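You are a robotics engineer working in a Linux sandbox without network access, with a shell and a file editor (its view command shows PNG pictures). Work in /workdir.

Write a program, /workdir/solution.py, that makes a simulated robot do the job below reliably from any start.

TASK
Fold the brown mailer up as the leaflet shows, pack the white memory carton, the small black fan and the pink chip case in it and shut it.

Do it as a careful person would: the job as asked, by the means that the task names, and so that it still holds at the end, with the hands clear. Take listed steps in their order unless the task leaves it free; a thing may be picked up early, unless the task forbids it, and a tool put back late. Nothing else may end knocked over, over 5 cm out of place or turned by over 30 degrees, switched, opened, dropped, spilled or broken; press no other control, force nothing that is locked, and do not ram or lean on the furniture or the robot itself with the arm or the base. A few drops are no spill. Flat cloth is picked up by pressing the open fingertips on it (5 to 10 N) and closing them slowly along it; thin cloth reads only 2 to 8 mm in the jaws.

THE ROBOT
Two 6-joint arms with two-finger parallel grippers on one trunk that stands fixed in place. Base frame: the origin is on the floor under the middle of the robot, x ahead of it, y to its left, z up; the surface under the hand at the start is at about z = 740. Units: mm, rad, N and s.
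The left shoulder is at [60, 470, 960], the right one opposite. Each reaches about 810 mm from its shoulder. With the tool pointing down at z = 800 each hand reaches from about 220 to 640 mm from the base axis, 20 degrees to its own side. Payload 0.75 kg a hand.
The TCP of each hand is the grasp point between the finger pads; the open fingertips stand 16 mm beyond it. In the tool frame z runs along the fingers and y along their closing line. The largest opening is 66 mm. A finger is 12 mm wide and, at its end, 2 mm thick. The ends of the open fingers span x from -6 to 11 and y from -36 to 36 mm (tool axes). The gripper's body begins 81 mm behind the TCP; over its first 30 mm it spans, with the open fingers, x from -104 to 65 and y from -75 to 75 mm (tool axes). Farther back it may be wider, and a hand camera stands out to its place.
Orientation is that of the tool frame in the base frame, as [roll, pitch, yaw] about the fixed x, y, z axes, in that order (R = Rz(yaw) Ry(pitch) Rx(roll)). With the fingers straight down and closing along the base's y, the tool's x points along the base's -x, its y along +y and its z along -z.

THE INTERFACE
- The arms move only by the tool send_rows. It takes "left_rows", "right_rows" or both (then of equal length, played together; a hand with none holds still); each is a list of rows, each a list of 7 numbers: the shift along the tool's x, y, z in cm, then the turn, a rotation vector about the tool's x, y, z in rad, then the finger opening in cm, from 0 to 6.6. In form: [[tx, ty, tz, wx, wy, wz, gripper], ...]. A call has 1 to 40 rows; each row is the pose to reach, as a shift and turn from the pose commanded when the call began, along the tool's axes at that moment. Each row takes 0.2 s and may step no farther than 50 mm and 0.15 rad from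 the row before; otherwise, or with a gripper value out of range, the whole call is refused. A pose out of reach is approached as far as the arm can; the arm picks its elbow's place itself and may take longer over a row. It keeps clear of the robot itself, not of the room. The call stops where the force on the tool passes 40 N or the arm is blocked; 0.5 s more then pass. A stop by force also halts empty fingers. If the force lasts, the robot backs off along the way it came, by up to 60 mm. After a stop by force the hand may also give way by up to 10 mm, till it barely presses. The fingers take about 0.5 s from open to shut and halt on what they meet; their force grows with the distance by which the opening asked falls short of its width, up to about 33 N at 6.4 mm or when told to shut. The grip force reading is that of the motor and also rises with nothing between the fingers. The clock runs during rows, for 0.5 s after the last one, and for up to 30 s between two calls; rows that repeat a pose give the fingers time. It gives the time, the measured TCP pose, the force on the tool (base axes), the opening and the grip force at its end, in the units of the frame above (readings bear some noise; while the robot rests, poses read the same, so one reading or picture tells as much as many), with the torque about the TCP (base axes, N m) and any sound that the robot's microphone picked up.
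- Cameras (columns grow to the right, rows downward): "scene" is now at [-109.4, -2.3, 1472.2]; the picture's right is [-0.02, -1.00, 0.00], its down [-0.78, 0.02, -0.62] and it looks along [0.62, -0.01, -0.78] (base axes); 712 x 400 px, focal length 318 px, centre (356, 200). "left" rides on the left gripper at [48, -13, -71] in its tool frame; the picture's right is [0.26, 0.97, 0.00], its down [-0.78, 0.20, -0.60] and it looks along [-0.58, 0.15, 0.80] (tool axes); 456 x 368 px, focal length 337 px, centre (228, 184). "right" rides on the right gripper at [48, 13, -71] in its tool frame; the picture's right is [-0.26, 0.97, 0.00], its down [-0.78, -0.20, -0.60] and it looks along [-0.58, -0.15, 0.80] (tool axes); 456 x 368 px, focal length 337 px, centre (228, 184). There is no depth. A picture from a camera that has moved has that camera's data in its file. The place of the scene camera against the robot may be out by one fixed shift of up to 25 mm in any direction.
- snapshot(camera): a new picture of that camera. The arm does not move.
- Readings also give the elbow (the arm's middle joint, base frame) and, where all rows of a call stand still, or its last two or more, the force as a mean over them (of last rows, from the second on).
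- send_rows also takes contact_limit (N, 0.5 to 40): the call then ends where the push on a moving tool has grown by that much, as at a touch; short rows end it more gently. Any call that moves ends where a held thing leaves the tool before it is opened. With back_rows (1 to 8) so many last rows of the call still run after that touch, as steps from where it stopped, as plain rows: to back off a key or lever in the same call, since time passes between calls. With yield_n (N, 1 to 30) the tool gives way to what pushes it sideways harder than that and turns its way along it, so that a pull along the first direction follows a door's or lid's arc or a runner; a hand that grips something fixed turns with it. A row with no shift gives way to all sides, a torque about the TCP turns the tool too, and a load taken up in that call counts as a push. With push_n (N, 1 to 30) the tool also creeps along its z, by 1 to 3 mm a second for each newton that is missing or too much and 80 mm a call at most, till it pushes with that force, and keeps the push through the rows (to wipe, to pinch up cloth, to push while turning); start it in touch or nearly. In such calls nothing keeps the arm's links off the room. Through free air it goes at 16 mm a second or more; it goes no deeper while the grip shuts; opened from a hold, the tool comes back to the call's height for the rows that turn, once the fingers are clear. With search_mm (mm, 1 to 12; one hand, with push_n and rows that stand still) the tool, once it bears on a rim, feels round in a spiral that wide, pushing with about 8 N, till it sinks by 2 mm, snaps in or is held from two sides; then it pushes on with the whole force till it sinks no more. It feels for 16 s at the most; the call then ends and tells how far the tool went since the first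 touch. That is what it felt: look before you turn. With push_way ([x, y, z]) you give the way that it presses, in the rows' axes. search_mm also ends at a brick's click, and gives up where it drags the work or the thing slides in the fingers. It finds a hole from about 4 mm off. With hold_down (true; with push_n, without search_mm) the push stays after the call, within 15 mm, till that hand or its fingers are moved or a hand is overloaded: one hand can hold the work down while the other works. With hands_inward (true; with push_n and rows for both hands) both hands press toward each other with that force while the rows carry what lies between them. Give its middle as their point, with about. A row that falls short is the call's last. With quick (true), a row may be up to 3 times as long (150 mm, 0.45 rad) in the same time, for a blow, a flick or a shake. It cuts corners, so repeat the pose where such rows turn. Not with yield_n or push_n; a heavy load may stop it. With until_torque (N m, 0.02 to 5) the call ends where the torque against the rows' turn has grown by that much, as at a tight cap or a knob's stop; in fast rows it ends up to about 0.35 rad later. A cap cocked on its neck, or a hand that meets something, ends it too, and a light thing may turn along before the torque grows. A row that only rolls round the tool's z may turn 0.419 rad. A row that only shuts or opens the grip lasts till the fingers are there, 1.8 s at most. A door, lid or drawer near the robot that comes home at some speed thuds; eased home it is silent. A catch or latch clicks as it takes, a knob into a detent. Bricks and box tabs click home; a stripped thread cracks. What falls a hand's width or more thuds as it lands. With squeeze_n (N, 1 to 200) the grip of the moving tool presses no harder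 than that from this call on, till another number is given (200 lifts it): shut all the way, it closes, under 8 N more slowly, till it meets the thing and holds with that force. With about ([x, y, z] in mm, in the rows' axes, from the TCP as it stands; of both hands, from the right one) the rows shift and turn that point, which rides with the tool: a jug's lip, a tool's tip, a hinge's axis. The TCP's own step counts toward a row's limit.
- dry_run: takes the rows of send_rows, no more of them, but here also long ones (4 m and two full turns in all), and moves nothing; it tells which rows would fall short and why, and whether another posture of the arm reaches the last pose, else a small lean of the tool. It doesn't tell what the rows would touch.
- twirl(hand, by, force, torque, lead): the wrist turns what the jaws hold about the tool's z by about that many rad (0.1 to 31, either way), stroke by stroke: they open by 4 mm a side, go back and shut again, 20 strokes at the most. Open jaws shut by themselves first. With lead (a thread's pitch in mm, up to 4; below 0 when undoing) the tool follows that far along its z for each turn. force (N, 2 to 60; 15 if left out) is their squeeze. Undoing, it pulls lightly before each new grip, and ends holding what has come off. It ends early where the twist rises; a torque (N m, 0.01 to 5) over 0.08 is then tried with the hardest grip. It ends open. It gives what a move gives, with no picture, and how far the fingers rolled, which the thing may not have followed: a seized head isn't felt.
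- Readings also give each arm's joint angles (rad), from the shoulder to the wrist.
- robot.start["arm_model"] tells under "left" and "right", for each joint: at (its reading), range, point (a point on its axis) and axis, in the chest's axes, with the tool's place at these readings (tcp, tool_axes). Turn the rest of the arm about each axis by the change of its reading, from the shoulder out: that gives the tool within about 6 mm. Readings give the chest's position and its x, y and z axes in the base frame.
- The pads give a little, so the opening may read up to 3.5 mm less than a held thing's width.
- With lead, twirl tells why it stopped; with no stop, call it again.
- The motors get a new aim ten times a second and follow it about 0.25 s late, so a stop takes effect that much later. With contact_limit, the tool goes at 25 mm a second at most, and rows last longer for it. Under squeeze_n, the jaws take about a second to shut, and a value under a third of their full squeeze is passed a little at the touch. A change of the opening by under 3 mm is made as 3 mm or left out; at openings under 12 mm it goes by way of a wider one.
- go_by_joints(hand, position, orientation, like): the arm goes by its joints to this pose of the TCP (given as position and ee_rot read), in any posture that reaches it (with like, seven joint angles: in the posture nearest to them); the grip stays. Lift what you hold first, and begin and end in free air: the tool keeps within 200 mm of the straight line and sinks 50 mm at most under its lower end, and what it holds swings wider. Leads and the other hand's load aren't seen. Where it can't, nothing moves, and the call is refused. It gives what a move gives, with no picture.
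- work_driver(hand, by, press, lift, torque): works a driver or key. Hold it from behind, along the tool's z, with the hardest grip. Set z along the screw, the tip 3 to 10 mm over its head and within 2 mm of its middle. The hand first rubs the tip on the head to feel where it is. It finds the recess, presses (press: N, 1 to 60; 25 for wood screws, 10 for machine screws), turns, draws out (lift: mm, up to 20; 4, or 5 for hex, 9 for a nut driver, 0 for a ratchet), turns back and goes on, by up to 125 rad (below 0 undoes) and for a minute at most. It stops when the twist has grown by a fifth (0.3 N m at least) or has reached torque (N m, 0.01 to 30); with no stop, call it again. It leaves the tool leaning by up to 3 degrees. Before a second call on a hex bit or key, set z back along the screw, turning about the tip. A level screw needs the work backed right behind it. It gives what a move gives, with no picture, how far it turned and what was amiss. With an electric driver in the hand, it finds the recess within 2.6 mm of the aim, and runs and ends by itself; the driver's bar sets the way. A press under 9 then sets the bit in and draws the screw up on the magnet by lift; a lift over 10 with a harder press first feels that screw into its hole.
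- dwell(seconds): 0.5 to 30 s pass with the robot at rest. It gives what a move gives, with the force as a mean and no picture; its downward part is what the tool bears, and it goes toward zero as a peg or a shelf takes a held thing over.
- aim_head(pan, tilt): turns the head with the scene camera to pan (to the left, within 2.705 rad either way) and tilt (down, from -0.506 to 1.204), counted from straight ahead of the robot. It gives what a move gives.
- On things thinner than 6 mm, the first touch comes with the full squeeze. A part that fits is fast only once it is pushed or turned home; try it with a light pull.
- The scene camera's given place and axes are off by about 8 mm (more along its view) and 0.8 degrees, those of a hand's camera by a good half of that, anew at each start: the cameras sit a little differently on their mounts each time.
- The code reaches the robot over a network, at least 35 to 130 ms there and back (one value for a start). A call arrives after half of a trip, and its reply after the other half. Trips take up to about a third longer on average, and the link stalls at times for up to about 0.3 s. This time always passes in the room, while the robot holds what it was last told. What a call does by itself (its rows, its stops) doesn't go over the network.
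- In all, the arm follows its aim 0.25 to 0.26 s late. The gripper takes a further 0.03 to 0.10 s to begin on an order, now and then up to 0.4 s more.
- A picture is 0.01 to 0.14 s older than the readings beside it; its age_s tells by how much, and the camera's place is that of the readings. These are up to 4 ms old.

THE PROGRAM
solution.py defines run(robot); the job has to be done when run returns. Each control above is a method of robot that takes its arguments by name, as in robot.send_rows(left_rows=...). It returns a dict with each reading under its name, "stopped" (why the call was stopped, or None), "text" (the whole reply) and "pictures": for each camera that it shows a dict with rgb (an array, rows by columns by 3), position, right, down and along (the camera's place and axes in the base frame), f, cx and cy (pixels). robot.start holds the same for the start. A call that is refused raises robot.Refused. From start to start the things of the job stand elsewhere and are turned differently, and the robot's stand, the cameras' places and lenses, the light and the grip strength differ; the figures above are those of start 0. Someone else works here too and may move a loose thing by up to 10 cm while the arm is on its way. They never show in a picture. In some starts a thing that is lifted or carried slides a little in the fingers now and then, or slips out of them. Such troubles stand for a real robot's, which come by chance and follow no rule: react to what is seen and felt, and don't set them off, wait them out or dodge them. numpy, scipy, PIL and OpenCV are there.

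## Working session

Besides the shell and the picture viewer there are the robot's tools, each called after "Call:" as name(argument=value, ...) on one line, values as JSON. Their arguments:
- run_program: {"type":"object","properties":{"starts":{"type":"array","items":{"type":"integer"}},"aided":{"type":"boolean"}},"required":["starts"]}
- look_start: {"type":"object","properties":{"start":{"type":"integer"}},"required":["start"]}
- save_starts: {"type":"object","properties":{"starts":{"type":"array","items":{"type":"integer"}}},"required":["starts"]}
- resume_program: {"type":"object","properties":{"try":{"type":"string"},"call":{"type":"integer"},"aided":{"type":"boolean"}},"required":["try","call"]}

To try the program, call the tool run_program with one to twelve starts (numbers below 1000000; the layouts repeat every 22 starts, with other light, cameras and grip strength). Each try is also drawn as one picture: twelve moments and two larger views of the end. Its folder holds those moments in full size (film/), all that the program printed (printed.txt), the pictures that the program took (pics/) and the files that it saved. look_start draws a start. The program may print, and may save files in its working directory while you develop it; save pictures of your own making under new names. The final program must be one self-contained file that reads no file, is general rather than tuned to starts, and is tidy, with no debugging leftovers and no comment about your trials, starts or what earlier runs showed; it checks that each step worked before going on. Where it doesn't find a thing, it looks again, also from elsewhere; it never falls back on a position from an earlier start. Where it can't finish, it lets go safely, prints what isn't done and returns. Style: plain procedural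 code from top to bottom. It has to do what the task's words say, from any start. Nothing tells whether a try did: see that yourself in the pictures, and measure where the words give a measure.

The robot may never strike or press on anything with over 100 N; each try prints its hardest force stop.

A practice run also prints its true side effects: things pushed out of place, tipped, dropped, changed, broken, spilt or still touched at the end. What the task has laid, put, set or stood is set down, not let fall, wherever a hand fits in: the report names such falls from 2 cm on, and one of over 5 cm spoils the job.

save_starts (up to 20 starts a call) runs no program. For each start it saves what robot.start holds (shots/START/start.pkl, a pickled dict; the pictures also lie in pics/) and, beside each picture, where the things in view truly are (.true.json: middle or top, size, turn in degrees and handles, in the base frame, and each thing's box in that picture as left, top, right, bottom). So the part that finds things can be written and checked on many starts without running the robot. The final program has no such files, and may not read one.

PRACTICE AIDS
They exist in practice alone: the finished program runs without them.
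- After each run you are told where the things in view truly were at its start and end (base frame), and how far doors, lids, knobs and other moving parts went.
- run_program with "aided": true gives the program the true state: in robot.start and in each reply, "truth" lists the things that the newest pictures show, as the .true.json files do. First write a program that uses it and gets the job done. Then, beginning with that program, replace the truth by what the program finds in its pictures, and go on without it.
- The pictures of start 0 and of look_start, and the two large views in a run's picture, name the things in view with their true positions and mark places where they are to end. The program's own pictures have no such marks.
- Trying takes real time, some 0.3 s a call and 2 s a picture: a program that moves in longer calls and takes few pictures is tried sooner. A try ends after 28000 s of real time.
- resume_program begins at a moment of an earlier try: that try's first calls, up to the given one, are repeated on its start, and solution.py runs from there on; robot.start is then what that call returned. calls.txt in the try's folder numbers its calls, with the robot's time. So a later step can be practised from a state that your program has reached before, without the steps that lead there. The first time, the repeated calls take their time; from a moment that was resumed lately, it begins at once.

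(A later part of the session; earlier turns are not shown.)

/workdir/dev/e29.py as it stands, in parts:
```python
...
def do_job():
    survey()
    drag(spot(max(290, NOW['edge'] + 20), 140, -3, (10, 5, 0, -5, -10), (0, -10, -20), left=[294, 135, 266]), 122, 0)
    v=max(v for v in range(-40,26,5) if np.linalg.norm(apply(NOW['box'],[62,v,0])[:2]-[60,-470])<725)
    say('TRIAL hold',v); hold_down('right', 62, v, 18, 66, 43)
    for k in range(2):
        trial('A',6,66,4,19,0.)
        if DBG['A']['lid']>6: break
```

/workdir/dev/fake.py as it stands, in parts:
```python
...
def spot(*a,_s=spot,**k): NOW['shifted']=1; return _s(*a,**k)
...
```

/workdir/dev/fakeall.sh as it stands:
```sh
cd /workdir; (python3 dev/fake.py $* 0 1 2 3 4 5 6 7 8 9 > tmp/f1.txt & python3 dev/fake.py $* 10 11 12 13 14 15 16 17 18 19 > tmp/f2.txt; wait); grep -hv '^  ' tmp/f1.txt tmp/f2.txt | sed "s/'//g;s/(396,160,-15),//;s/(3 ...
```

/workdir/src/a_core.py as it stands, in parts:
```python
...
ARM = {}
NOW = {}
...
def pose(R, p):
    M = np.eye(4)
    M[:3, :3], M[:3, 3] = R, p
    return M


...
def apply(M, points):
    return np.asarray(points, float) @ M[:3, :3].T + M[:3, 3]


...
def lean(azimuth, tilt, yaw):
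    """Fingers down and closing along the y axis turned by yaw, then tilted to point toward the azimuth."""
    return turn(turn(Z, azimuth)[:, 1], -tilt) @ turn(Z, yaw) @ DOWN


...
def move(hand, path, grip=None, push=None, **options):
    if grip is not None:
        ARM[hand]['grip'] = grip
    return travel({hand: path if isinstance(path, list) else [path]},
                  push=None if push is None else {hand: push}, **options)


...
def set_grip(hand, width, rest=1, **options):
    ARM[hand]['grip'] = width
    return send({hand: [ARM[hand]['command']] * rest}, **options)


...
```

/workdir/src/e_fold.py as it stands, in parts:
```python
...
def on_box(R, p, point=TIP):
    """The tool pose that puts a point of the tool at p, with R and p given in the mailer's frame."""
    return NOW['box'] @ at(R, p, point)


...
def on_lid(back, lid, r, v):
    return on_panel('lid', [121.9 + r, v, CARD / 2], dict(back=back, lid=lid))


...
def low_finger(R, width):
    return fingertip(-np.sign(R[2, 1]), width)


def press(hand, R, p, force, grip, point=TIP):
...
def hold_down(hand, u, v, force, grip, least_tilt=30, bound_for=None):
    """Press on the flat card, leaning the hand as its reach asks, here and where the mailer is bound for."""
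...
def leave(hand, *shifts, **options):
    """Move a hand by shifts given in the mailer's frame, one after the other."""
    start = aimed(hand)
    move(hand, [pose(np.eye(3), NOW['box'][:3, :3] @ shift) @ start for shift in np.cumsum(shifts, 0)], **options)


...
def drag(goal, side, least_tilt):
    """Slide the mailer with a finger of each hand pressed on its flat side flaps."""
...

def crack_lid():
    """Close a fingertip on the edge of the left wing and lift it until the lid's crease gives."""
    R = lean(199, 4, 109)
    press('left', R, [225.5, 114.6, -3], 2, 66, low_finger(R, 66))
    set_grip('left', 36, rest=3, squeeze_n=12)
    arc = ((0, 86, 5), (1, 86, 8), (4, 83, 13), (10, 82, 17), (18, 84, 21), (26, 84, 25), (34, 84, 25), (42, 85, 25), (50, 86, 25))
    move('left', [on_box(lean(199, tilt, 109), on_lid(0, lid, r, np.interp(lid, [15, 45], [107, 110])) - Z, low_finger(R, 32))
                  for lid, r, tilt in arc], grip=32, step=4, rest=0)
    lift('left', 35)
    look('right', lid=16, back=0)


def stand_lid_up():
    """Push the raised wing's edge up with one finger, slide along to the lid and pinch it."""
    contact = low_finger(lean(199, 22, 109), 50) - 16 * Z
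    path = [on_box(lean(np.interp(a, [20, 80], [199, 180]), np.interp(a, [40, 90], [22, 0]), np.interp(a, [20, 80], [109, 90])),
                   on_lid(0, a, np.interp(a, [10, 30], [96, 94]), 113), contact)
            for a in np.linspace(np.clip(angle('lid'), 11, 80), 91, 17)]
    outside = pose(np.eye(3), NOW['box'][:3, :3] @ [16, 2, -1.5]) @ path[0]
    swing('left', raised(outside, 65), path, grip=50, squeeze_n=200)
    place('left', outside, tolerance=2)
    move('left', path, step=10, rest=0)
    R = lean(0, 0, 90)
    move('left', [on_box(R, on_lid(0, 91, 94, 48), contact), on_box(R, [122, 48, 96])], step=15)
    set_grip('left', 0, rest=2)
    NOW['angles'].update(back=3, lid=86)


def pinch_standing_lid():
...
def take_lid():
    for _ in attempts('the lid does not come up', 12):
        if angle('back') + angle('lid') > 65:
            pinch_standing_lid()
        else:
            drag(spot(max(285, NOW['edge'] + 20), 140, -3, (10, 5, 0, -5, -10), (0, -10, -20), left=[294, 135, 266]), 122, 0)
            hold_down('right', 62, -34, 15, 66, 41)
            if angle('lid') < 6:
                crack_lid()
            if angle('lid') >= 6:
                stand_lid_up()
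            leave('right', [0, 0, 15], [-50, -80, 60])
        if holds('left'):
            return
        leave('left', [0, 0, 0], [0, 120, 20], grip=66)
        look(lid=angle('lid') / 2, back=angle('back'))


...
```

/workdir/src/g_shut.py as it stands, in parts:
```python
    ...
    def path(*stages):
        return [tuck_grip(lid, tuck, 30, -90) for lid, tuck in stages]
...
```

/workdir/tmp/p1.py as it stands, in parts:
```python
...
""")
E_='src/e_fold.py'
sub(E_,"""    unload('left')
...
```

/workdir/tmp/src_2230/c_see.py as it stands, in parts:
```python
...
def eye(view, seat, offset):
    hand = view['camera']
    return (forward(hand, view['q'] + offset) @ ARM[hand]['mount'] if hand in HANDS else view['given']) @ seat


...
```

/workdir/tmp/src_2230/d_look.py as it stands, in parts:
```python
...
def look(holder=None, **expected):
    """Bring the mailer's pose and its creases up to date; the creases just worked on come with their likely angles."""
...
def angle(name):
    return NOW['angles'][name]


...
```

```bash
cd /workdir; cat tmp/ed.py; python3 - <<'EOF'
import re
s=open('src/e_fold.py').read()
a=s.index('def crack_lid():'); b=s.index('def stand_lid_up():')
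s=s[:a]+'''def crack_lid():
    """Push one wide-open finger along the table against the left wing's edge, and lift until the lid's crease gives."""
    R = lean(199, 6, 109)
    finger = low_finger(R, 66)
    overreach = np.linalg.norm((apply(NOW['box'], [62, 25, 0]) - ARM['right']['points'][0])[:2]) - 723
    hold_down('right', 62, 25 - np.clip(1.15 * overreach, 0, 60), 18, 66, 43)
    press('left', R, [228, 107.6, -3], 2, 66, finger)
    move('left', on_box(R, [205.3, 99.8, -3], finger), step=3, push=-4 * Z, rest=3)
    move('left', [on_box(R, on_lid(0, lid, 83.4, 99.8) - Z, finger) for lid in (0, *range(4, 53, 6))], step=4, rest=0)
    leave('left', [0, 0, 30], [25, 8, 20])
    leave('right', [0, 0, 15], [-50, -80, 60])
    look(lid=15, back=0)


'''+s[b:]
s=s.replace('''    outside = pose(np.eye(3), NOW['box'][:3, :3] @ [16, 2, -1.5]) @ path[0]
''','''    outside = pose(np.eye(3), NOW['box'][:3, :3] @ [16, 2, -1.5]) @ path[0]
    hold_down('right', 62, -34, 15, 66, 41)
''')
s=s.replace('''    set_grip('left', 0, rest=2)
    NOW['angles'].update(back=3, lid=86)
''','''    set_grip('left', 0, rest=2)
    leave('right', [0, 0, 15], [-50, -80, 60])
    NOW['angles'].update(back=3, lid=86)
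''')
s=s.replace('''            hold_down('right', 62, -34, 15, 66, 41)
            if angle('lid') < 6:
                crack_lid()
            if angle('lid') >= 6:
                stand_lid_up()
            leave('right', [0, 0, 15], [-50, -80, 60])
''','''            if angle('lid') < 6:
                crack_lid()
            if angle('lid') < 6:
                continue
            stand_lid_up()
''')
s=s.replace("drag(spot(max(285, NOW['edge'] + 20), 140, -3","drag(spot(max(290, NOW['edge'] + 20), 140, -3").replace("'the lid does not come up', 12","'the lid does not come up', 10")
open('src/e_fold.py','w').write(s)
EOF
grep -n "def take_lid" -A20 src/e_fold.py
export OMP_NUM_THREADS=1; python3 dev/mk.py; bash dev/fakeall.sh 2>&1 | tail -25
```

```text
def sub(f,a,b):
    f='/workdir/'+f
    s=open(f).read(); assert s.count(a)==1,(f,a,s.count(a)); open(f,'w').write(s.replace(a,b))
120:def take_lid():
121-    for _ in attempts('the lid does not come up', 10):
122-        if angle('back') + angle('lid') > 65:
123-            pinch_standing_lid()
124-        else:
125-            drag(spot(max(290, NOW['edge'] + 20), 140, -3, (10, 5, 0, -5, -10), (0, -10, -20), left=[294, 135, 266]), 122, 0)
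126-            if angle('lid') < 6:
127-                crack_lid()
128-            if angle('lid') < 6:
129-                continue
130-            stand_lid_up()
131-        if holds('left'):
132-            return
133-        leave('left', [0, 0, 0], [0, 120, 20], grip=66)
134-        look(lid=angle('lid') / 2, back=angle('back'))
135-
136-
137-def crease_front():
138-    """With the front wall pressed flat, lift the base by the lid: that breaks the front crease."""
139-    def lifted(a):
140-        return on_box(lean(180, np.interp(a, [0, 60], [0, 8]), 90),
crease_front<fold_walls<do_job right table 2:  29 29
drag<drag<take_front left wrist 20:  0.01 0.01 0.01 0.01 0.01 0.01 0.01
drag<drag<take_lid right table 2:  28 19
drag<drag<take_lid right wrist 4:  0.11 0.08 0.08 0.15
fold_back_ear<fold_ears<fold_sides left table 20:  29 29 29 29 29 29 29
fold_back_ear<fold_ears<fold_sides right table 20:  23 27 27 27 27 27 27
fold_back_ear<fold_ears<fold_sides right wrist 20:  0.01 0.02 0.02 0.02 0.02 0.02 0.02
fold_front_ear<fold_ears<fold_sides right plate 2:  14 13
hold_wall<shut<do_job right table 20:  24 24 24 24 24 24 24
pack<pack_all<do_job right plate 1:  12
pick<pack<pack_all right plate 1:  9
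press<hold_down<crack_lid right table 20:  19 22 22 22 22 22 22
press<hold_down<crack_lid right wrist 1:  0.07
press<hold_down<crease_front right plate 1:  14
press<hold_down<crease_front right table 2:  19 19
press<hold_down<drag left wrist 20:  0.03 0.01 0.01 0.01 0.01 0.01 0.01
press<hold_down<drag right table 2:  28 19
press<hold_down<raise_back right table 2:  19 19
press<hold_down<stand_lid_up right table 20:  25 25 25 25 25 25 25
press<hold_down<stand_lid_up right wrist 14:  0.17 0.17 0.17 0.17 0.17 0.17 0.17
raise_back<raise_back<fold_walls right wrist 2:  0.17 0.17
set_grip<set_grip<pick right plate 1:  9
stand_lid_up<take_lid<fold_walls right wrist 20:  0.17 0.09 0.09 0.09 0.09 0.09 0.09
take_front<fold_walls<do_job left jump 20:  0.48 0.48 0.48 0.48 0.48 0.48 0.48
take_front<fold_walls<do_job left plate 2:  13 14
```

Call:
run_program(starts=[23,28,29,31,34,35,36,37,38,39,40,41], aided=true)

```text
start 23: the program ran to its end; ended at 1042 s after 483 calls; force stops 0; side effects: none; picture: runs/079_start23/film.png
truly, at the start (base frame, mm): brown mailer middle [334.0, 189.0, 741.0], turned -62.0 degrees; white memory carton middle [521.0, -195.0, 756.0], turned 10.0 degrees; brown mailer inside top [337.0, 191.0, 743.0], turned -62.0 degrees; small black fan middle [536.0, -279.0, 756.0], turned 14.0 degrees; pink chip case middle [507.0, -114.0, 756.0], turned 5.0 degrees; brown mailer right outer wall middle [395.0, 74.0, 741.0], turned to -0.0 degrees (shut 90.0, open 0.0); brown mailer right front ear middle [312.0, 40.0, 741.0], turned to -0.0 degrees (shut 90.0, open 0.0); brown mailer front wall middle [254.0, 147.0, 741.0], turned to 0.0 degrees (shut 90.0, open 0.0); brown mailer right wall top middle [411.0, 43.0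, 741.0], turned to 0.0 degrees (shut 90.0, open 0.0); brown mailer right inner wall middle [427.0, 13.0, 741.0], turned to 0.0 degrees (shut 90.0, open 0.0); brown mailer right back ear middle [469.0, 124.0, 741.0], turned to 0.0 degrees (shut 90.0, open 0.0); brown mailer back wall middle [414.0, 232.0, 741.0], turned to -0.0 degrees (shut 90.0, open 0.0); order board middle [521.0, -195.0, 744.0], turned 10.0 degrees; brown mailer left outer wall middle [273.0, 304.0, 741.0], turned to -0.0 degrees (shut 90.0, open 0.0); brown mailer right lid wing middle [545.0, 176.0, 741.0], turned to 0.0 degrees (shut 90.0, open 0.0); brown mailer lid middle [492.0, 273.0, 741.0], turned to -0.0 degrees (shut 90.0, open 0.0)
truly, at the end (base frame, mm): brown mailer left wall top middle [410.0, 204.0, 805.0], turned to 80.5 degrees (shut 90.0, open 0.0); brown mailer right wall top middle [406.0, 13.0, 805.0], turned to 81.3 degrees (shut 90.0, open 0.0); brown mailer left outer wall middle [410.0, 207.0, 773.0], turned to 89.6 degrees (shut 90.0, open 0.0); brown mailer left inner wall middle [410.0, 200.0, 775.0], turned to 98.8 degrees (shut 90.0, open 0.0); brown mailer left lid wing middle [411.0, 194.0, 779.0], turned to 93.9 degrees (shut 90.0, open 0.0); brown mailer right outer wall middle [406.0, 10.0, 773.0], turned to 89.6 degrees (shut 90.0, open 0.0); brown mailer right lid wing middle [407.0, 23.0, 779.0], turned to 92.6 degrees (shut 90.0, open 0.0); brown mailer right inner wall middle [406.0, 17.0, 775.0], turned to 98.0 degrees (shut 90.0, open 0.0); brown mailer lid middle [408.0, 109.0, 802.0], turned to 91.1 degrees (shut 90.0, open 0.0); order board middle [521.0, -195.0, 744.0], turned 10.0 degrees; brown mailer front wall middle [349.0, 110.0, 773.0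], turned to 89.2 degrees (shut 90.0, open 0.0); brown mailer tuck flap middle [352.0, 110.0, 772.0], turned to 88.5 degrees (shut 90.0, open 0.0); brown mailer back wall middle [466.0, 107.0, 773.0], turned to 91.2 degrees (shut 90.0, open 0.0); blue t-shirt middle [701.0, 458.0, 784.0], its own corners (two of the hem, then the upper outer ends) [[608.0, 450.0, 743.0], [712.0, 476.0, 742.0], [621.0, 333.0, 752.0], [633.0, 517.0, 741.0]], the middle of its top edge [811.0, 427.0, 744.0], 12% lying open
truly, parts that move: brown mailer right outer wall turns from 90 (shut) to 0 (open) degrees: -0 at the start, -1.3 to 90.5 on the way, 89.6 at the end; brown mailer right front ear turns from 90 (shut) to 0 (open) degrees: -0 at the start, -0.7 to 161 on the way, 89.6 at the end; brown mailer front wall turns from 90 (shut) to 0 (open) degrees: 0 at the start, 0 to 99.8 on the way, 89.2 at the end; brown mailer right wall top turns from 90 (shut) to 0 (open) degrees: 0 at the start, -0.1 to 98.1 on the way, 81.3 at the end; brown mailer right inner wall turns from 90 (shut) to 0 (open) degrees: 0 at the start, 0 to 110.9 on the way, 98 at the end; brown mailer right back ear turns from 90 (shut) to 0 (open) degrees: 0 at the start, -45.1 to 154.9 on the way, 89.8 at the end; brown mailer back wall turns from 90 (shut) to 0 (open) degrees: -0 at the start, -0.1 to 162.9 on the way, 91.2 at the end; brown mailer left outer wall turns from 90 (shut) to 0 (open) degrees: -0 at the start, -0 to 90.5 on the way, 89.6 at the end
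The mailer is folded, packed and shut.

start 28: the program ran to its end; ended at 1042 s after 463 calls; force stops 0; side effects: none; picture: runs/079_start28/film.png
truly, at the start (base frame, mm): brown mailer middle [341.0, 49.0, 741.0], turned -77.0 degrees; white memory carton middle [401.0, -261.0, 756.0], turned -85.0 degrees; brown mailer inside top [345.0, 50.0, 743.0], turned -77.0 degrees; small black fan middle [316.0, -269.0, 756.0], turned -81.0 degrees; pink chip case middle [482.0, -254.0, 756.0], turned -90.0 degrees; order board middle [401.0, -261.0, 744.0], turned -85.0 degrees; brown mailer right inner wall middle [384.0, -146.0, 741.0], turned to 0.0 degrees (shut 90.0, open 0.0); brown mailer front wall middle [253.0, 29.0, 741.0], turned to 0.0 degrees (shut 90.0, open 0.0); red thumb nut middle [578.0, -642.0, 850.0], turned -90.0 degrees; brown mailer left front ear middle [227.0, 148.0, 741.0], turned to -0.0 degrees (shut 90.0, open 0.0); brown mailer right wall top middle [377.0, -112.0, 741.0], turned to 0.0 degrees (shut 90.0, open 0.0); brown mailer left outer wall middle [312.0, 176.0, 741.0], turned to -0.0 degrees (shut 90.0, open 0.0); brown mailer right front ear middle [280.0, -89.0, 741.0], turned to -0.0 degrees (shut 90.0, open 0.0); brown mailer back wall middle [429.0, 69.0, 741.0], turned to -0.0 degrees (shut 90.0, open 0.0); brown mailer right outer wall middle [369.0, -78.0, 741.0], turned to -0.0 degrees (shut 90.0, open 0.0); brown mailer left wall top middle [305.0, 210.0, 741.0], turned to 0.0 degrees (shut 90.0, open 0.0)
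truly, at the end (base frame, mm): brown mailer left wall top middle [404.0, 198.0, 805.0], turned to 80.8 degrees (shut 90.0, open 0.0); brown mailer right wall top middle [404.0, 8.0, 805.0], turned to 80.7 degrees (shut 90.0, open 0.0); brown mailer left outer wall middle [404.0, 201.0, 773.0], turned to 89.6 degrees (shut 90.0, open 0.0); brown mailer left lid wing middle [405.0, 189.0, 779.0], turned to 92.3 degrees (shut 90.0, open 0.0); brown mailer left inner wall middle [404.0, 194.0, 775.0], turned to 98.5 degrees (shut 90.0, open 0.0); brown mailer right outer wall middle [404.0, 4.0, 773.0], turned to 89.6 degrees (shut 90.0, open 0.0); brown mailer right inner wall middle [404.0, 11.0, 775.0], turned to 98.5 degrees (shut 90.0, open 0.0); brown mailer right lid wing middle [405.0, 18.0, 779.0], turned to 95.0 degrees (shut 90.0, open 0.0); order board middle [401.0, -261.0, 744.0], turned -85.0 degrees; brown mailer lid middle [405.0, 103.0, 802.0], turned to 91.2 degrees (shut 90.0, open 0.0); brown mailer front wall middle [345.0, 103.0, 773.0], turned to 89.3 degrees (shut 90.0, open 0.0); brown mailer tuck flap middle [348.0, 103.0, 772.0], turned to 88.4 degrees (shut 90.0, open 0.0); brown mailer back wall middle [463.0, 103.0, 773.0], turned to 91.1 degrees (shut 90.0, open 0.0); blue t-shirt middle [702.0, 358.0, 784.0], its own corners (two of the hem, then the upper outer ends) [[608.0, 350.0, 743.0], [712.0, 376.0, 742.0], [621.0, 233.0, 752.0], [634.0, 417.0, 741.0]], the middle of its top edge [811.0, 326.0, 744.0], 12% lying open
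truly, parts that move: brown mailer right inner wall turns from 90 (shut) to 0 (open) degrees: 0 at the start, -0.1 to 111 on the way, 98.5 at the end; brown mailer front wall turns from 90 (shut) to 0 (open) degrees: 0 at the start, 0 to 99.8 on the way, 89.3 at the end; brown mailer left front ear turns from 90 (shut) to 0 (open) degrees: -0 at the start, -0 to 164.4 on the way, 89.5 at the end; brown mailer right wall top turns from 90 (shut) to 0 (open) degrees: 0 at the start, -0.2 to 98.8 on the way, 80.7 at the end; brown mailer left outer wall turns from 90 (shut) to 0 (open) degrees: -0 at the start, -0 to 90.5 on the way, 89.6 at the end; brown mailer right front ear turns from 90 (shut) to 0 (open) degrees: -0 at the start, -0 to 166.9 on the way, 89.8 at the end; brown mailer back wall turns from 90 (shut) to 0 (open) degrees: -0 at the start, -0.1 to 162.8 on the way, 91.1 at the end; brown mailer right outer wall turns from 90 (shut) to 0 (open) degrees: -0 at the start, -1.8 to 90.5 on the way, 89.6 at the end
The mailer is folded, packed and shut.

start 29: the program ran to its end; ended at 969 s after 424 calls; force stops 0; side effects: none; picture: runs/079_start29/film.png
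truly, at the start (base frame, mm): brown mailer middle [281.0, 207.0, 741.0], turned -63.0 degrees; white memory carton middle [506.0, -163.0, 756.0], turned -3.0 degrees; brown mailer inside top [285.0, 209.0, 743.0], turned -63.0 degrees; small black fan middle [503.0, -248.0, 756.0], turned 1.0 degrees; pink chip case middle [510.0, -81.0, 756.0], turned -8.0 degrees; brown mailer back wall middle [362.0, 248.0, 741.0], turned to -0.0 degrees (shut 90.0, open 0.0); brown mailer right back ear middle [415.0, 139.0, 741.0], turned to 0.0 degrees (shut 90.0, open 0.0); brown mailer right outer wall middle [339.0, 91.0, 741.0], turned to -0.0 degrees (shut 90.0, open 0.0); brown mailer lid middle [442.0, 288.0, 741.0], turned to -0.0 degrees (shut 90.0, open 0.0); brown mailer right lid wing middle [492.0, 189.0, 741.0], turned to 0.0 degrees (shut 90.0, open 0.0); brown mailer right wall top middle [355.0, 60.0, 741.0], turned to 0.0 degrees (shut 90.0, open 0.0); brown mailer right inner wall middle [370.0, 29.0, 741.0], turned to 0.0 degrees (shut 90.0, open 0.0); brown mailer left back ear middle [307.0, 356.0, 741.0], turned to 0.0 degrees (shut 90.0, open 0.0); brown mailer front wall middle [200.0, 167.0, 741.0], turned to 0.0 degrees (shut 90.0, open 0.0); brown mailer right front ear middle [256.0, 59.0, 741.0], turned to -0.0 degrees (shut 90.0, open 0.0); brown mailer tuck flap middle [518.0, 326.0, 741.0], turned to -0.0 degrees (shut 90.0, open 0.0)
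truly, at the end (base frame, mm): brown mailer left wall top middle [407.0, 191.0, 805.0], turned to 80.4 degrees (shut 90.0, open 0.0); brown mailer right wall top middle [403.0, 0.0, 805.0], turned to 82.1 degrees (shut 90.0, open 0.0); brown mailer left outer wall middle [407.0, 194.0, 773.0], turned to 89.6 degrees (shut 90.0, open 0.0); brown mailer right outer wall middle [403.0, -3.0, 773.0], turned to 89.6 degrees (shut 90.0, open 0.0); brown mailer left lid wing middle [407.0, 181.0, 779.0], turned to 93.4 degrees (shut 90.0, open 0.0); brown mailer left inner wall middle [407.0, 187.0, 775.0], turned to 98.8 degrees (shut 90.0, open 0.0); brown mailer right lid wing middle [404.0, 9.0, 779.0], turned to 90.6 degrees (shut 90.0, open 0.0); brown mailer right inner wall middle [403.0, 4.0, 774.0], turned to 97.1 degrees (shut 90.0, open 0.0); order board middle [507.0, -163.0, 744.0], turned -3.0 degrees; brown mailer lid middle [405.0, 96.0, 802.0], turned to 91.1 degrees (shut 90.0, open 0.0); brown mailer front wall middle [345.0, 97.0, 773.0], turned to 89.2 degrees (shut 90.0, open 0.0); brown mailer tuck flap middle [348.0, 97.0, 772.0], turned to 88.5 degrees (shut 90.0, open 0.0); brown mailer back wall middle [463.0, 94.0, 773.0], turned to 91.2 degrees (shut 90.0, open 0.0); blue t-shirt middle [652.0, 508.0, 784.0], its own corners (two of the hem, then the upper outer ends) [[558.0, 500.0, 743.0], [662.0, 526.0, 742.0], [571.0, 383.0, 752.0], [584.0, 567.0, 741.0]], the middle of its top edge [761.0, 476.0, 744.0], 12% lying open; red thumb nut middle [528.0, -492.0, 850.0], turned -90.0 degrees; spacer sleeve middle [528.0, -492.0, 825.0], turned -90.0 degrees
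truly, parts that move: brown mailer back wall turns from 90 (shut) to 0 (open) degrees: -0 at the start, -0.1 to 162.9 on the way, 91.2 at the end; brown mailer right back ear turns from 90 (shut) to 0 (open) degrees: 0 at the start, -49 to 154 on the way, 89.7 at the end; brown mailer right outer wall turns from 90 (shut) to 0 (open) degrees: -0 at the start, -1.8 to 90.5 on the way, 89.6 at the end; brown mailer lid turns from 90 (shut) to 0 (open) degrees: -0 at the start, -60.2 to 91.7 on the way, 91.1 at the end; brown mailer right lid wing turns from 90 (shut) to 0 (open) degrees: 0 at the start, -20.7 to 152.3 on the way, 90.6 at the end; brown mailer right wall top turns from 90 (shut) to 0 (open) degrees: 0 at the start, -0.2 to 99 on the way, 82.1 at the end; brown mailer right inner wall turns from 90 (shut) to 0 (open) degrees: 0 at the start, 0 to 109.1 on the way, 97.1 at the end; brown mailer left back ear turns from 90 (shut) to 0 (open) degrees: 0 at the start, -78.8 to 161.7 on the way, 89.5 at the end
The mailer is folded, packed and shut.

start 31: the program ran to its end; ended at 943 s after 436 calls; force stops 1, the hardest at 40 N; side effects: none; picture: runs/079_start31/film.png
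truly, at the start (base frame, mm): brown mailer middle [295.0, 278.0, 741.0], turned -88.0 degrees; white memory carton middle [445.0, -147.0, 756.0], turned 27.0 degrees; brown mailer inside top [299.0, 278.0, 743.0], turned -88.0 degrees; small black fan middle [483.0, -223.0, 756.0], turned 31.0 degrees; pink chip case middle [408.0, -74.0, 756.0], turned 22.0 degrees; brown mailer back wall middle [386.0, 282.0, 741.0], turned to -0.0 degrees (shut 90.0, open 0.0); brown mailer right inner wall middle [304.0, 79.0, 741.0], turned to 0.0 degrees (shut 90.0, open 0.0); brown mailer lid middle [475.0, 286.0, 741.0], turned to -0.0 degrees (shut 90.0, open 0.0); brown mailer right back ear middle [390.0, 161.0, 741.0], turned to 0.0 degrees (shut 90.0, open 0.0); brown mailer left back ear middle [379.0, 403.0, 741.0], turned to 0.0 degrees (shut 90.0, open 0.0); brown mailer right wall top middle [303.0, 113.0, 741.0], turned to 0.0 degrees (shut 90.0, open 0.0); brown mailer right outer wall middle [301.0, 148.0, 741.0], turned to -0.0 degrees (shut 90.0, open 0.0); brown mailer left outer wall middle [290.0, 408.0, 741.0], turned to -0.0 degrees (shut 90.0, open 0.0); order board middle [445.0, -147.0, 744.0], turned 27.0 degrees; brown mailer front wall middle [205.0, 274.0, 741.0], turned to 0.0 degrees (shut 90.0, open 0.0); brown mailer right lid wing middle [480.0, 175.0, 741.0], turned to 0.0 degrees (shut 90.0, open 0.0)
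truly, at the end (base frame, mm): brown mailer left wall top middle [397.0, 213.0, 805.0], turned to 81.3 degrees (shut 90.0, open 0.0); brown mailer right wall top middle [398.0, 23.0, 805.0], turned to 81.6 degrees (shut 90.0, open 0.0); brown mailer left outer wall middle [396.0, 216.0, 773.0], turned to 89.6 degrees (shut 90.0, open 0.0); brown mailer right outer wall middle [398.0, 19.0, 773.0], turned to 89.6 degrees (shut 90.0, open 0.0); brown mailer left lid wing middle [397.0, 204.0, 779.0], turned to 93.0 degrees (shut 90.0, open 0.0); brown mailer left inner wall middle [397.0, 209.0, 775.0], turned to 98.0 degrees (shut 90.0, open 0.0); brown mailer right inner wall middle [398.0, 27.0, 775.0], turned to 97.7 degrees (shut 90.0, open 0.0); brown mailer right lid wing middle [398.0, 33.0, 779.0], turned to 94.4 degrees (shut 90.0, open 0.0); order board middle [449.0, -158.0, 744.0], turned 28.0 degrees; brown mailer lid middle [397.0, 118.0, 802.0], turned to 91.1 degrees (shut 90.0, open 0.0); brown mailer front wall middle [338.0, 117.0, 773.0], turned to 89.2 degrees (shut 90.0, open 0.0); brown mailer tuck flap middle [341.0, 117.0, 772.0], turned to 88.5 degrees (shut 90.0, open 0.0); brown mailer back wall middle [456.0, 118.0, 773.0], turned to 91.2 degrees (shut 90.0, open 0.0); red thumb nut middle [528.0, -442.0, 850.0], turned -90.0 degrees; spacer sleeve middle [528.0, -442.0, 825.0], turned -90.0 degrees; blue t-shirt middle [652.0, 558.0, 784.0], its own corners (two of the hem, then the upper outer ends) [[558.0, 550.0, 743.0], [662.0, 576.0, 742.0], [571.0, 433.0, 752.0], [584.0, 617.0, 741.0]], the middle of its top edge [761.0, 526.0, 744.0], 12% lying open
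truly, parts that move: brown mailer back wall turns from 90 (shut) to 0 (open) degrees: -0 at the start, -0 to 161.6 on the way, 91.2 at the end; brown mailer right inner wall turns from 90 (shut) to 0 (open) degrees: 0 at the start, 0 to 110.2 on the way, 97.7 at the end; brown mailer lid turns from 90 (shut) to 0 (open) degrees: -0 at the start, -59.4 to 91.1 on the way, 91.1 at the end; brown mailer right back ear turns from 90 (shut) to 0 (open) degrees: 0 at the start, -45 to 157.7 on the way, 90 at the end; brown mailer left back ear turns from 90 (shut) to 0 (open) degrees: 0 at the start, -75.9 to 150.2 on the way, 89.5 at the end; brown mailer right wall top turns from 90 (shut) to 0 (open) degrees: 0 at the start, -0.2 to 99 on the way, 81.6 at the end; brown mailer right outer wall turns from 90 (shut) to 0 (open) degrees: -0 at the start, -1.7 to 90.6 on the way, 89.6 at the end; brown mailer left outer wall turns from 90 (shut) to 0 (open) degrees: -0 at the start, -0 to 90.4 on the way, 89.6 at the end
The mailer is folded, packed and shut.

start 34: the program ran to its end; ended at 1224 s after 542 calls; force stops 1, the hardest at 40 N; side effects: none; picture: runs/079_start34/film.png
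truly, at the start (base frame, mm): brown mailer middle [299.0, 90.0, 742.0], turned -69.0 degrees; white memory carton middle [403.0, -336.0, 756.0], turned 160.0 degrees; brown mailer inside top [303.0, 92.0, 743.0], turned -69.0 degrees; small black fan middle [432.0, -256.0, 756.0], turned 164.0 degrees; pink chip case middle [376.0, -414.0, 756.0], turned 155.0 degrees; order board middle [403.0, -336.0, 744.0], turned 160.0 degrees; brown mailer right outer wall middle [346.0, -31.0, 742.0], turned to -0.0 degrees (shut 90.0, open 0.0); brown mailer right front ear middle [260.0, -55.0, 742.0], turned to 0.0 degrees (shut 90.0, open 0.0); brown mailer front wall middle [215.0, 57.0, 742.0], turned to 0.0 degrees (shut 90.0, open 0.0); brown mailer right wall top middle [359.0, -63.0, 742.0], turned to 0.0 degrees (shut 90.0, open 0.0); brown mailer right inner wall middle [372.0, -95.0, 742.0], turned to 0.0 degrees (shut 90.0, open 0.0); brown mailer right back ear middle [426.0, 10.0, 742.0], turned to -0.0 degrees (shut 90.0, open 0.0); brown mailer back wall middle [384.0, 123.0, 742.0], turned to 0.2 degrees (shut 90.0, open 0.0); red thumb nut middle [478.0, -642.0, 850.0], turned -90.0 degrees; spacer sleeve middle [478.0, -642.0, 825.0], turned -90.0 degrees; brown mailer left outer wall middle [252.0, 211.0, 742.0], turned to -0.0 degrees (shut 90.0, open 0.0)
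truly, at the end (base frame, mm): brown mailer middle [493.0, 141.0, 741.0], turned -106.0 degrees; white memory carton middle [480.0, 78.0, 751.0], turned 167.0 degrees; brown mailer inside top [497.0, 139.0, 743.0], turned -106.0 degrees; small black fan middle [513.0, 194.0, 751.0], turned 70.0 degrees; pink chip case middle [492.0, 132.0, 751.0], turned -16.0 degrees; brown mailer tuck flap middle [434.0, 158.0, 872.0], turned to 40.8 degrees (shut 90.0, open 0.0); order board middle [403.0, -336.0, 744.0], turned 160.0 degrees; brown mailer left lid wing middle [515.0, 224.0, 821.0], turned to 92.1 degrees (shut 90.0, open 0.0); brown mailer left wall top middle [520.0, 232.0, 805.0], turned to 81.8 degrees (shut 90.0, open 0.0); brown mailer front wall middle [437.0, 157.0, 773.0], turned to 90.8 degrees (shut 90.0, open 0.0); brown mailer lid middle [504.0, 137.0, 839.0], turned to 51.8 degrees (shut 90.0, open 0.0); brown mailer left outer wall middle [521.0, 235.0, 773.0], turned to 89.6 degrees (shut 90.0, open 0.0); brown mailer left inner wall middle [519.0, 228.0, 774.0], turned to 97.5 degrees (shut 90.0, open 0.0); red thumb nut middle [478.0, -642.0, 850.0], turned -90.0 degrees; brown mailer right lid wing middle [465.0, 57.0, 821.0], turned to 89.0 degrees (shut 90.0, open 0.0); blue t-shirt middle [604.0, 354.0, 783.0], its own corners (two of the hem, then the upper outer ends) [[508.0, 350.0, 743.0], [613.0, 377.0, 742.0], [588.0, 148.0, 741.0], [534.0, 417.0, 741.0]], the middle of its top edge [711.0, 326.0, 744.0], 12% lying open
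truly, parts that move: brown mailer right outer wall turns from 90 (shut) to 0 (open) degrees: -0 at the start, -1.1 to 90.6 on the way, 89.6 at the end; brown mailer right front ear turns from 90 (shut) to 0 (open) degrees: 0 at the start, -0.8 to 163.4 on the way, 89.8 at the end; brown mailer front wall turns from 90 (shut) to 0 (open) degrees: 0 at the start, 0 to 100.4 on the way, 90.8 at the end; brown mailer right wall top turns from 90 (shut) to 0 (open) degrees: 0 at the start, -0.1 to 98.1 on the way, 81.7 at the end; brown mailer right inner wall turns from 90 (shut) to 0 (open) degrees: 0 at the start, 0 to 110.3 on the way, 97.6 at the end; brown mailer right back ear turns from 90 (shut) to 0 (open) degrees: -0 at the start, -45.1 to 164 on the way, 89.8 at the end; brown mailer back wall turns from 90 (shut) to 0 (open) degrees: 0.2 at the start, -0.8 to 163 on the way, 91.2 at the end; brown mailer left outer wall turns from 90 (shut) to 0 (open) degrees: -0 at the start, -0 to 90.6 on the way, 89.6 at the end
Stopped: the lid does not shut. Not done: shutting the lid.

start 35: the program ran to its end; ended at 959 s after 450 calls; force stops 0; side effects: none; picture: runs/079_start35/film.png
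truly, at the start (base frame, mm): brown mailer middle [282.0, 190.0, 741.0], turned -112.0 degrees; white memory carton middle [499.0, -176.0, 756.0], turned -161.0 degrees; brown mailer inside top [286.0, 189.0, 743.0], turned -112.0 degrees; small black fan middle [471.0, -95.0, 756.0], turned -157.0 degrees; pink chip case middle [526.0, -253.0, 756.0], turned -166.0 degrees; brown mailer back wall middle [366.0, 156.0, 741.0], turned to -0.0 degrees (shut 90.0, open 0.0); brown mailer right back ear middle [319.0, 44.0, 741.0], turned to 0.0 degrees (shut 90.0, open 0.0); brown mailer right outer wall middle [233.0, 70.0, 741.0], turned to -0.0 degrees (shut 90.0, open 0.0); brown mailer lid middle [449.0, 123.0, 741.0], turned to -0.0 degrees (shut 90.0, open 0.0); brown mailer right lid wing middle [408.0, 20.0, 741.0], turned to 0.0 degrees (shut 90.0, open 0.0); order board middle [499.0, -176.0, 744.0], turned -161.0 degrees; brown mailer right wall top middle [220.0, 38.0, 741.0], turned to 0.0 degrees (shut 90.0, open 0.0); brown mailer front wall middle [199.0, 224.0, 741.0], turned to 0.0 degrees (shut 90.0, open 0.0); brown mailer left back ear middle [411.0, 269.0, 741.0], turned to 0.0 degrees (shut 90.0, open 0.0); brown mailer right inner wall middle [207.0, 6.0, 741.0], turned to 0.0 degrees (shut 90.0, open 0.0); brown mailer left outer wall middle [331.0, 311.0, 741.0], turned to -0.0 degrees (shut 90.0, open 0.0)
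truly, at the end (base frame, mm): brown mailer left wall top middle [399.0, 192.0, 805.0], turned to 82.1 degrees (shut 90.0, open 0.0); brown mailer right wall top middle [404.0, 2.0, 805.0], turned to 81.4 degrees (shut 90.0, open 0.0); brown mailer left outer wall middle [399.0, 195.0, 773.0], turned to 89.6 degrees (shut 90.0, open 0.0); brown mailer left lid wing middle [400.0, 182.0, 779.0], turned to 93.6 degrees (shut 90.0, open 0.0); brown mailer left inner wall middle [399.0, 188.0, 774.0], turned to 97.2 degrees (shut 90.0, open 0.0); brown mailer right outer wall middle [404.0, -2.0, 773.0], turned to 89.6 degrees (shut 90.0, open 0.0); brown mailer right lid wing middle [404.0, 11.0, 779.0], turned to 92.6 degrees (shut 90.0, open 0.0); brown mailer right inner wall middle [404.0, 5.0, 775.0], turned to 97.9 degrees (shut 90.0, open 0.0); order board middle [500.0, -176.0, 744.0], turned -161.0 degrees; brown mailer lid middle [402.0, 97.0, 803.0], turned to 90.8 degrees (shut 90.0, open 0.0); brown mailer front wall middle [342.0, 95.0, 773.0], turned to 89.2 degrees (shut 90.0, open 0.0); brown mailer tuck flap middle [345.0, 95.0, 773.0], turned to 88.8 degrees (shut 90.0, open 0.0); brown mailer back wall middle [460.0, 98.0, 773.0], turned to 91.1 degrees (shut 90.0, open 0.0); blue t-shirt middle [651.0, 508.0, 784.0], its own corners (two of the hem, then the upper outer ends) [[558.0, 500.0, 743.0], [662.0, 526.0, 742.0], [571.0, 383.0, 752.0], [583.0, 567.0, 741.0]], the middle of its top edge [761.0, 477.0, 744.0], 12% lying open; red thumb nut middle [528.0, -492.0, 850.0], turned -90.0 degrees; spacer sleeve middle [528.0, -492.0, 825.0], turned -90.0 degrees
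truly, parts that move: brown mailer back wall turns from 90 (shut) to 0 (open) degrees: -0 at the start, -0.1 to 162.9 on the way, 91.1 at the end; brown mailer right back ear turns from 90 (shut) to 0 (open) degrees: 0 at the start, -45.1 to 156.3 on the way, 89.5 at the end; brown mailer right outer wall turns from 90 (shut) to 0 (open) degrees: -0 at the start, -1.8 to 90.5 on the way, 89.6 at the end; brown mailer lid turns from 90 (shut) to 0 (open) degrees: -0 at the start, -58.6 to 90.8 on the way, 90.8 at the end; brown mailer right lid wing turns from 90 (shut) to 0 (open) degrees: 0 at the start, -28.1 to 157.9 on the way, 92.6 at the end; brown mailer right wall top turns from 90 (shut) to 0 (open) degrees: 0 at the start, -0.2 to 98.1 on the way, 81.4 at the end; brown mailer front wall turns from 90 (shut) to 0 (open) degrees: 0 at the start, 0 to 100.1 on the way, 89.2 at the end; brown mailer left back ear turns from 90 (shut) to 0 (open) degrees: 0 at the start, -78.8 to 162.5 on the way, 89.5 at the end
The mailer is folded, packed and shut.

start 36: the program ran to its end; ended at 999 s after 466 calls; force stops 0; side effects: none; picture: runs/079_start36/film.png
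truly, at the start (base frame, mm): brown mailer middle [400.0, 173.0, 741.0], turned -88.0 degrees; white memory carton middle [505.0, -231.0, 756.0], turned -85.0 degrees; brown mailer inside top [404.0, 173.0, 743.0], turned -88.0 degrees; small black fan middle [420.0, -239.0, 756.0], turned -81.0 degrees; pink chip case middle [587.0, -223.0, 756.0], turned -90.0 degrees; brown mailer right front ear middle [316.0, 49.0, 741.0], turned to -0.0 degrees (shut 90.0, open 0.0); brown mailer front wall middle [310.0, 170.0, 741.0], turned to -0.0 degrees (shut 90.0, open 0.0); brown mailer right outer wall middle [405.0, 43.0, 741.0], turned to -0.0 degrees (shut 90.0, open 0.0); brown mailer right wall top middle [406.0, 8.0, 741.0], turned to 0.0 degrees (shut 90.0, open 0.0); brown mailer right inner wall middle [408.0, -26.0, 741.0], turned to 0.0 degrees (shut 90.0, open 0.0); brown mailer right back ear middle [494.0, 55.0, 741.0], turned to 0.0 degrees (shut 90.0, open 0.0); brown mailer back wall middle [491.0, 176.0, 741.0], turned to -0.0 degrees (shut 90.0, open 0.0); brown mailer left front ear middle [307.0, 291.0, 741.0], turned to -0.0 degrees (shut 90.0, open 0.0); order board middle [505.0, -231.0, 744.0], turned -85.0 degrees; brown mailer left outer wall middle [396.0, 303.0, 741.0], turned to -0.0 degrees (shut 90.0, open 0.0); brown mailer left wall top middle [394.0, 338.0, 741.0], turned to 0.0 degrees (shut 90.0, open 0.0)
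truly, at the end (base frame, mm): brown mailer middle [519.0, 108.0, 800.0], turned -87.0 degrees; white memory carton middle [449.0, 46.0, 751.0], turned 3.0 degrees; small black fan middle [507.0, 156.0, 768.0], turned 180.0 degrees; pink chip case middle [469.0, 99.0, 751.0], turned 3.0 degrees; brown mailer left lid wing middle [395.0, 189.0, 834.0], turned to 89.0 degrees (shut 90.0, open 0.0); brown mailer tuck flap middle [313.0, 98.0, 854.0], turned to -0.3 degrees (shut 90.0, open 0.0); brown mailer left wall top middle [451.0, 200.0, 801.0], turned to 81.1 degrees (shut 90.0, open 0.0); brown mailer lid middle [398.0, 102.0, 857.0], turned to 2.2 degrees (shut 90.0, open 0.0); brown mailer left outer wall middle [482.0, 204.0, 801.0], turned to 89.6 degrees (shut 90.0, open 0.0); brown mailer back wall middle [487.0, 106.0, 859.0], turned to 90.2 degrees (shut 90.0, open 0.0); order board middle [505.0, -231.0, 744.0], turned -85.0 degrees; brown mailer right lid wing middle [403.0, 16.0, 834.0], turned to 92.3 degrees (shut 90.0, open 0.0); brown mailer front wall middle [487.0, 106.0, 741.0], turned to 89.9 degrees (shut 90.0, open 0.0)
truly, parts that move: brown mailer right front ear turns from 90 (shut) to 0 (open) degrees: -0 at the start, -0 to 157 on the way, 89.5 at the end; brown mailer front wall turns from 90 (shut) to 0 (open) degrees: -0 at the start, -0 to 99.8 on the way, 89.9 at the end; brown mailer right outer wall turns from 90 (shut) to 0 (open) degrees: -0 at the start, -1.8 to 90.5 on the way, 89.6 at the end; brown mailer right wall top turns from 90 (shut) to 0 (open) degrees: 0 at the start, -0.2 to 98 on the way, 81.5 at the end; brown mailer right inner wall turns from 90 (shut) to 0 (open) degrees: 0 at the start, 0 to 109.6 on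 the way, 97.8 at the end; brown mailer right back ear turns from 90 (shut) to 0 (open) degrees: 0 at the start, -45 to 154.3 on the way, 89.5 at the end; brown mailer back wall turns from 90 (shut) to 0 (open) degrees: -0 at the start, -0 to 162.8 on the way, 90.2 at the end; brown mailer left front ear turns from 90 (shut) to 0 (open) degrees: -0 at the start, -0.6 to 164.1 on the way, 89.5 at the end
Stopped: the mailer does not look as it should. Not done: shutting the lid.

start 37: the program ran to its end; ended at 412 s after 198 calls; force stops 0; side effects: none; picture: runs/079_start37/film.png
truly, at the start (base frame, mm): brown mailer middle [298.0, 75.0, 741.0], turned -82.0 degrees; white memory carton middle [419.0, -257.0, 756.0], turned -76.0 degrees; brown mailer inside top [302.0, 76.0, 743.0], turned -82.0 degrees; small black fan middle [336.0, -278.0, 756.0], turned -72.0 degrees; pink chip case middle [498.0, -236.0, 756.0], turned -81.0 degrees; order board middle [419.0, -257.0, 744.0], turned -76.0 degrees; brown mailer front wall middle [208.0, 63.0, 741.0], turned to 0.0 degrees (shut 90.0, open 0.0); brown mailer right outer wall middle [316.0, -53.0, 741.0], turned to -0.0 degrees (shut 90.0, open 0.0); brown mailer right inner wall middle [325.0, -122.0, 741.0], turned to 0.0 degrees (shut 90.0, open 0.0); brown mailer right front ear middle [226.0, -57.0, 741.0], turned to -0.0 degrees (shut 90.0, open 0.0); brown mailer back wall middle [387.0, 88.0, 741.0], turned to -0.0 degrees (shut 90.0, open 0.0); brown mailer right wall top middle [321.0, -88.0, 741.0], turned to 0.0 degrees (shut 90.0, open 0.0); brown mailer right back ear middle [403.0, -32.0, 741.0], turned to 0.0 degrees (shut 90.0, open 0.0); red thumb nut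 middle [528.0, -592.0, 850.0], turned -90.0 degrees; brown mailer left outer wall middle [280.0, 204.0, 741.0], turned to -0.0 degrees (shut 90.0, open 0.0); brown mailer left back ear middle [369.0, 208.0, 741.0], turned to 0.0 degrees (shut 90.0, open 0.0)
truly, at the end (base frame, mm): brown mailer middle [258.0, 157.0, 741.0], turned -85.0 degrees; white memory carton middle [419.0, -257.0, 756.0], turned -76.0 degrees; brown mailer inside top [262.0, 157.0, 743.0], turned -85.0 degrees; small black fan middle [336.0, -278.0, 756.0], turned -72.0 degrees; pink chip case middle [498.0, -236.0, 756.0], turned -81.0 degrees; brown mailer left lid wing middle [379.0, 277.0, 819.0], turned to 1.0 degrees (shut 90.0, open 0.0); brown mailer left inner wall middle [242.0, 355.0, 742.0], turned to -0.1 degrees (shut 90.0, open 0.0); brown mailer left wall top middle [245.0, 321.0, 742.0], turned to 0.1 degrees (shut 90.0, open 0.0); brown mailer tuck flap middle [417.0, 170.0, 897.0], turned to -25.9 degrees (shut 90.0, open 0.0); brown mailer left outer wall middle [248.0, 286.0, 742.0], turned to 0.0 degrees (shut 90.0, open 0.0); brown mailer left back ear middle [336.0, 285.0, 752.0], turned to 0.2 degrees (shut 90.0, open 0.0); brown mailer left front ear middle [162.0, 271.0, 754.0], turned to 0.0 degrees (shut 90.0, open 0.0); brown mailer lid middle [388.0, 167.0, 819.0], turned to 58.6 degrees (shut 90.0, open 0.0); order board middle [419.0, -257.0, 744.0], turned -76.0 degrees; brown mailer back wall middle [347.0, 164.0, 752.0], turned to 19.4 degrees (shut 90.0, open 0.0); brown mailer front wall middle [171.0, 150.0, 754.0], turned to 24.4 degrees (shut 90.0, open 0.0)
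truly, parts that move: brown mailer front wall turns from 90 (shut) to 0 (open) degrees: 0 at the start, 0 to 56.6 on the way, 24.4 at the end; brown mailer right outer wall turns from 90 (shut) to 0 (open) degrees: -0 at the start, -1.9 to 1.6 on the way, -0 at the end; brown mailer right inner wall turns from 90 (shut) to 0 (open) degrees: 0 at the start, 0 to 0 on the way, -0 at the end; brown mailer right front ear turns from 90 (shut) to 0 (open) degrees: -0 at the start, -0 to 1.2 on the way, 0.5 at the end; brown mailer back wall turns from 90 (shut) to 0 (open) degrees: -0 at the start, -0 to 68.4 on the way, 19.4 at the end; brown mailer right wall top turns from 90 (shut) to 0 (open) degrees: 0 at the start, 0 to 0.9 on the way, 0.3 at the end; brown mailer right back ear turns from 90 (shut) to 0 (open) degrees: 0 at the start, 0 to 1.4 on the way, 0.9 at the end; brown mailer left outer wall turns from 90 (shut) to 0 (open) degrees: -0 at the start, -0 to 1.5 on the way, 0 at the end
Stopped: the front and back walls do not stay up. Not done: folding the front and back walls, folding the side walls, packing, shutting the lid.

start 38: the program ran to its end; ended at 1056 s after 468 calls; force stops 0; side effects: none; picture: runs/079_start38/film.png
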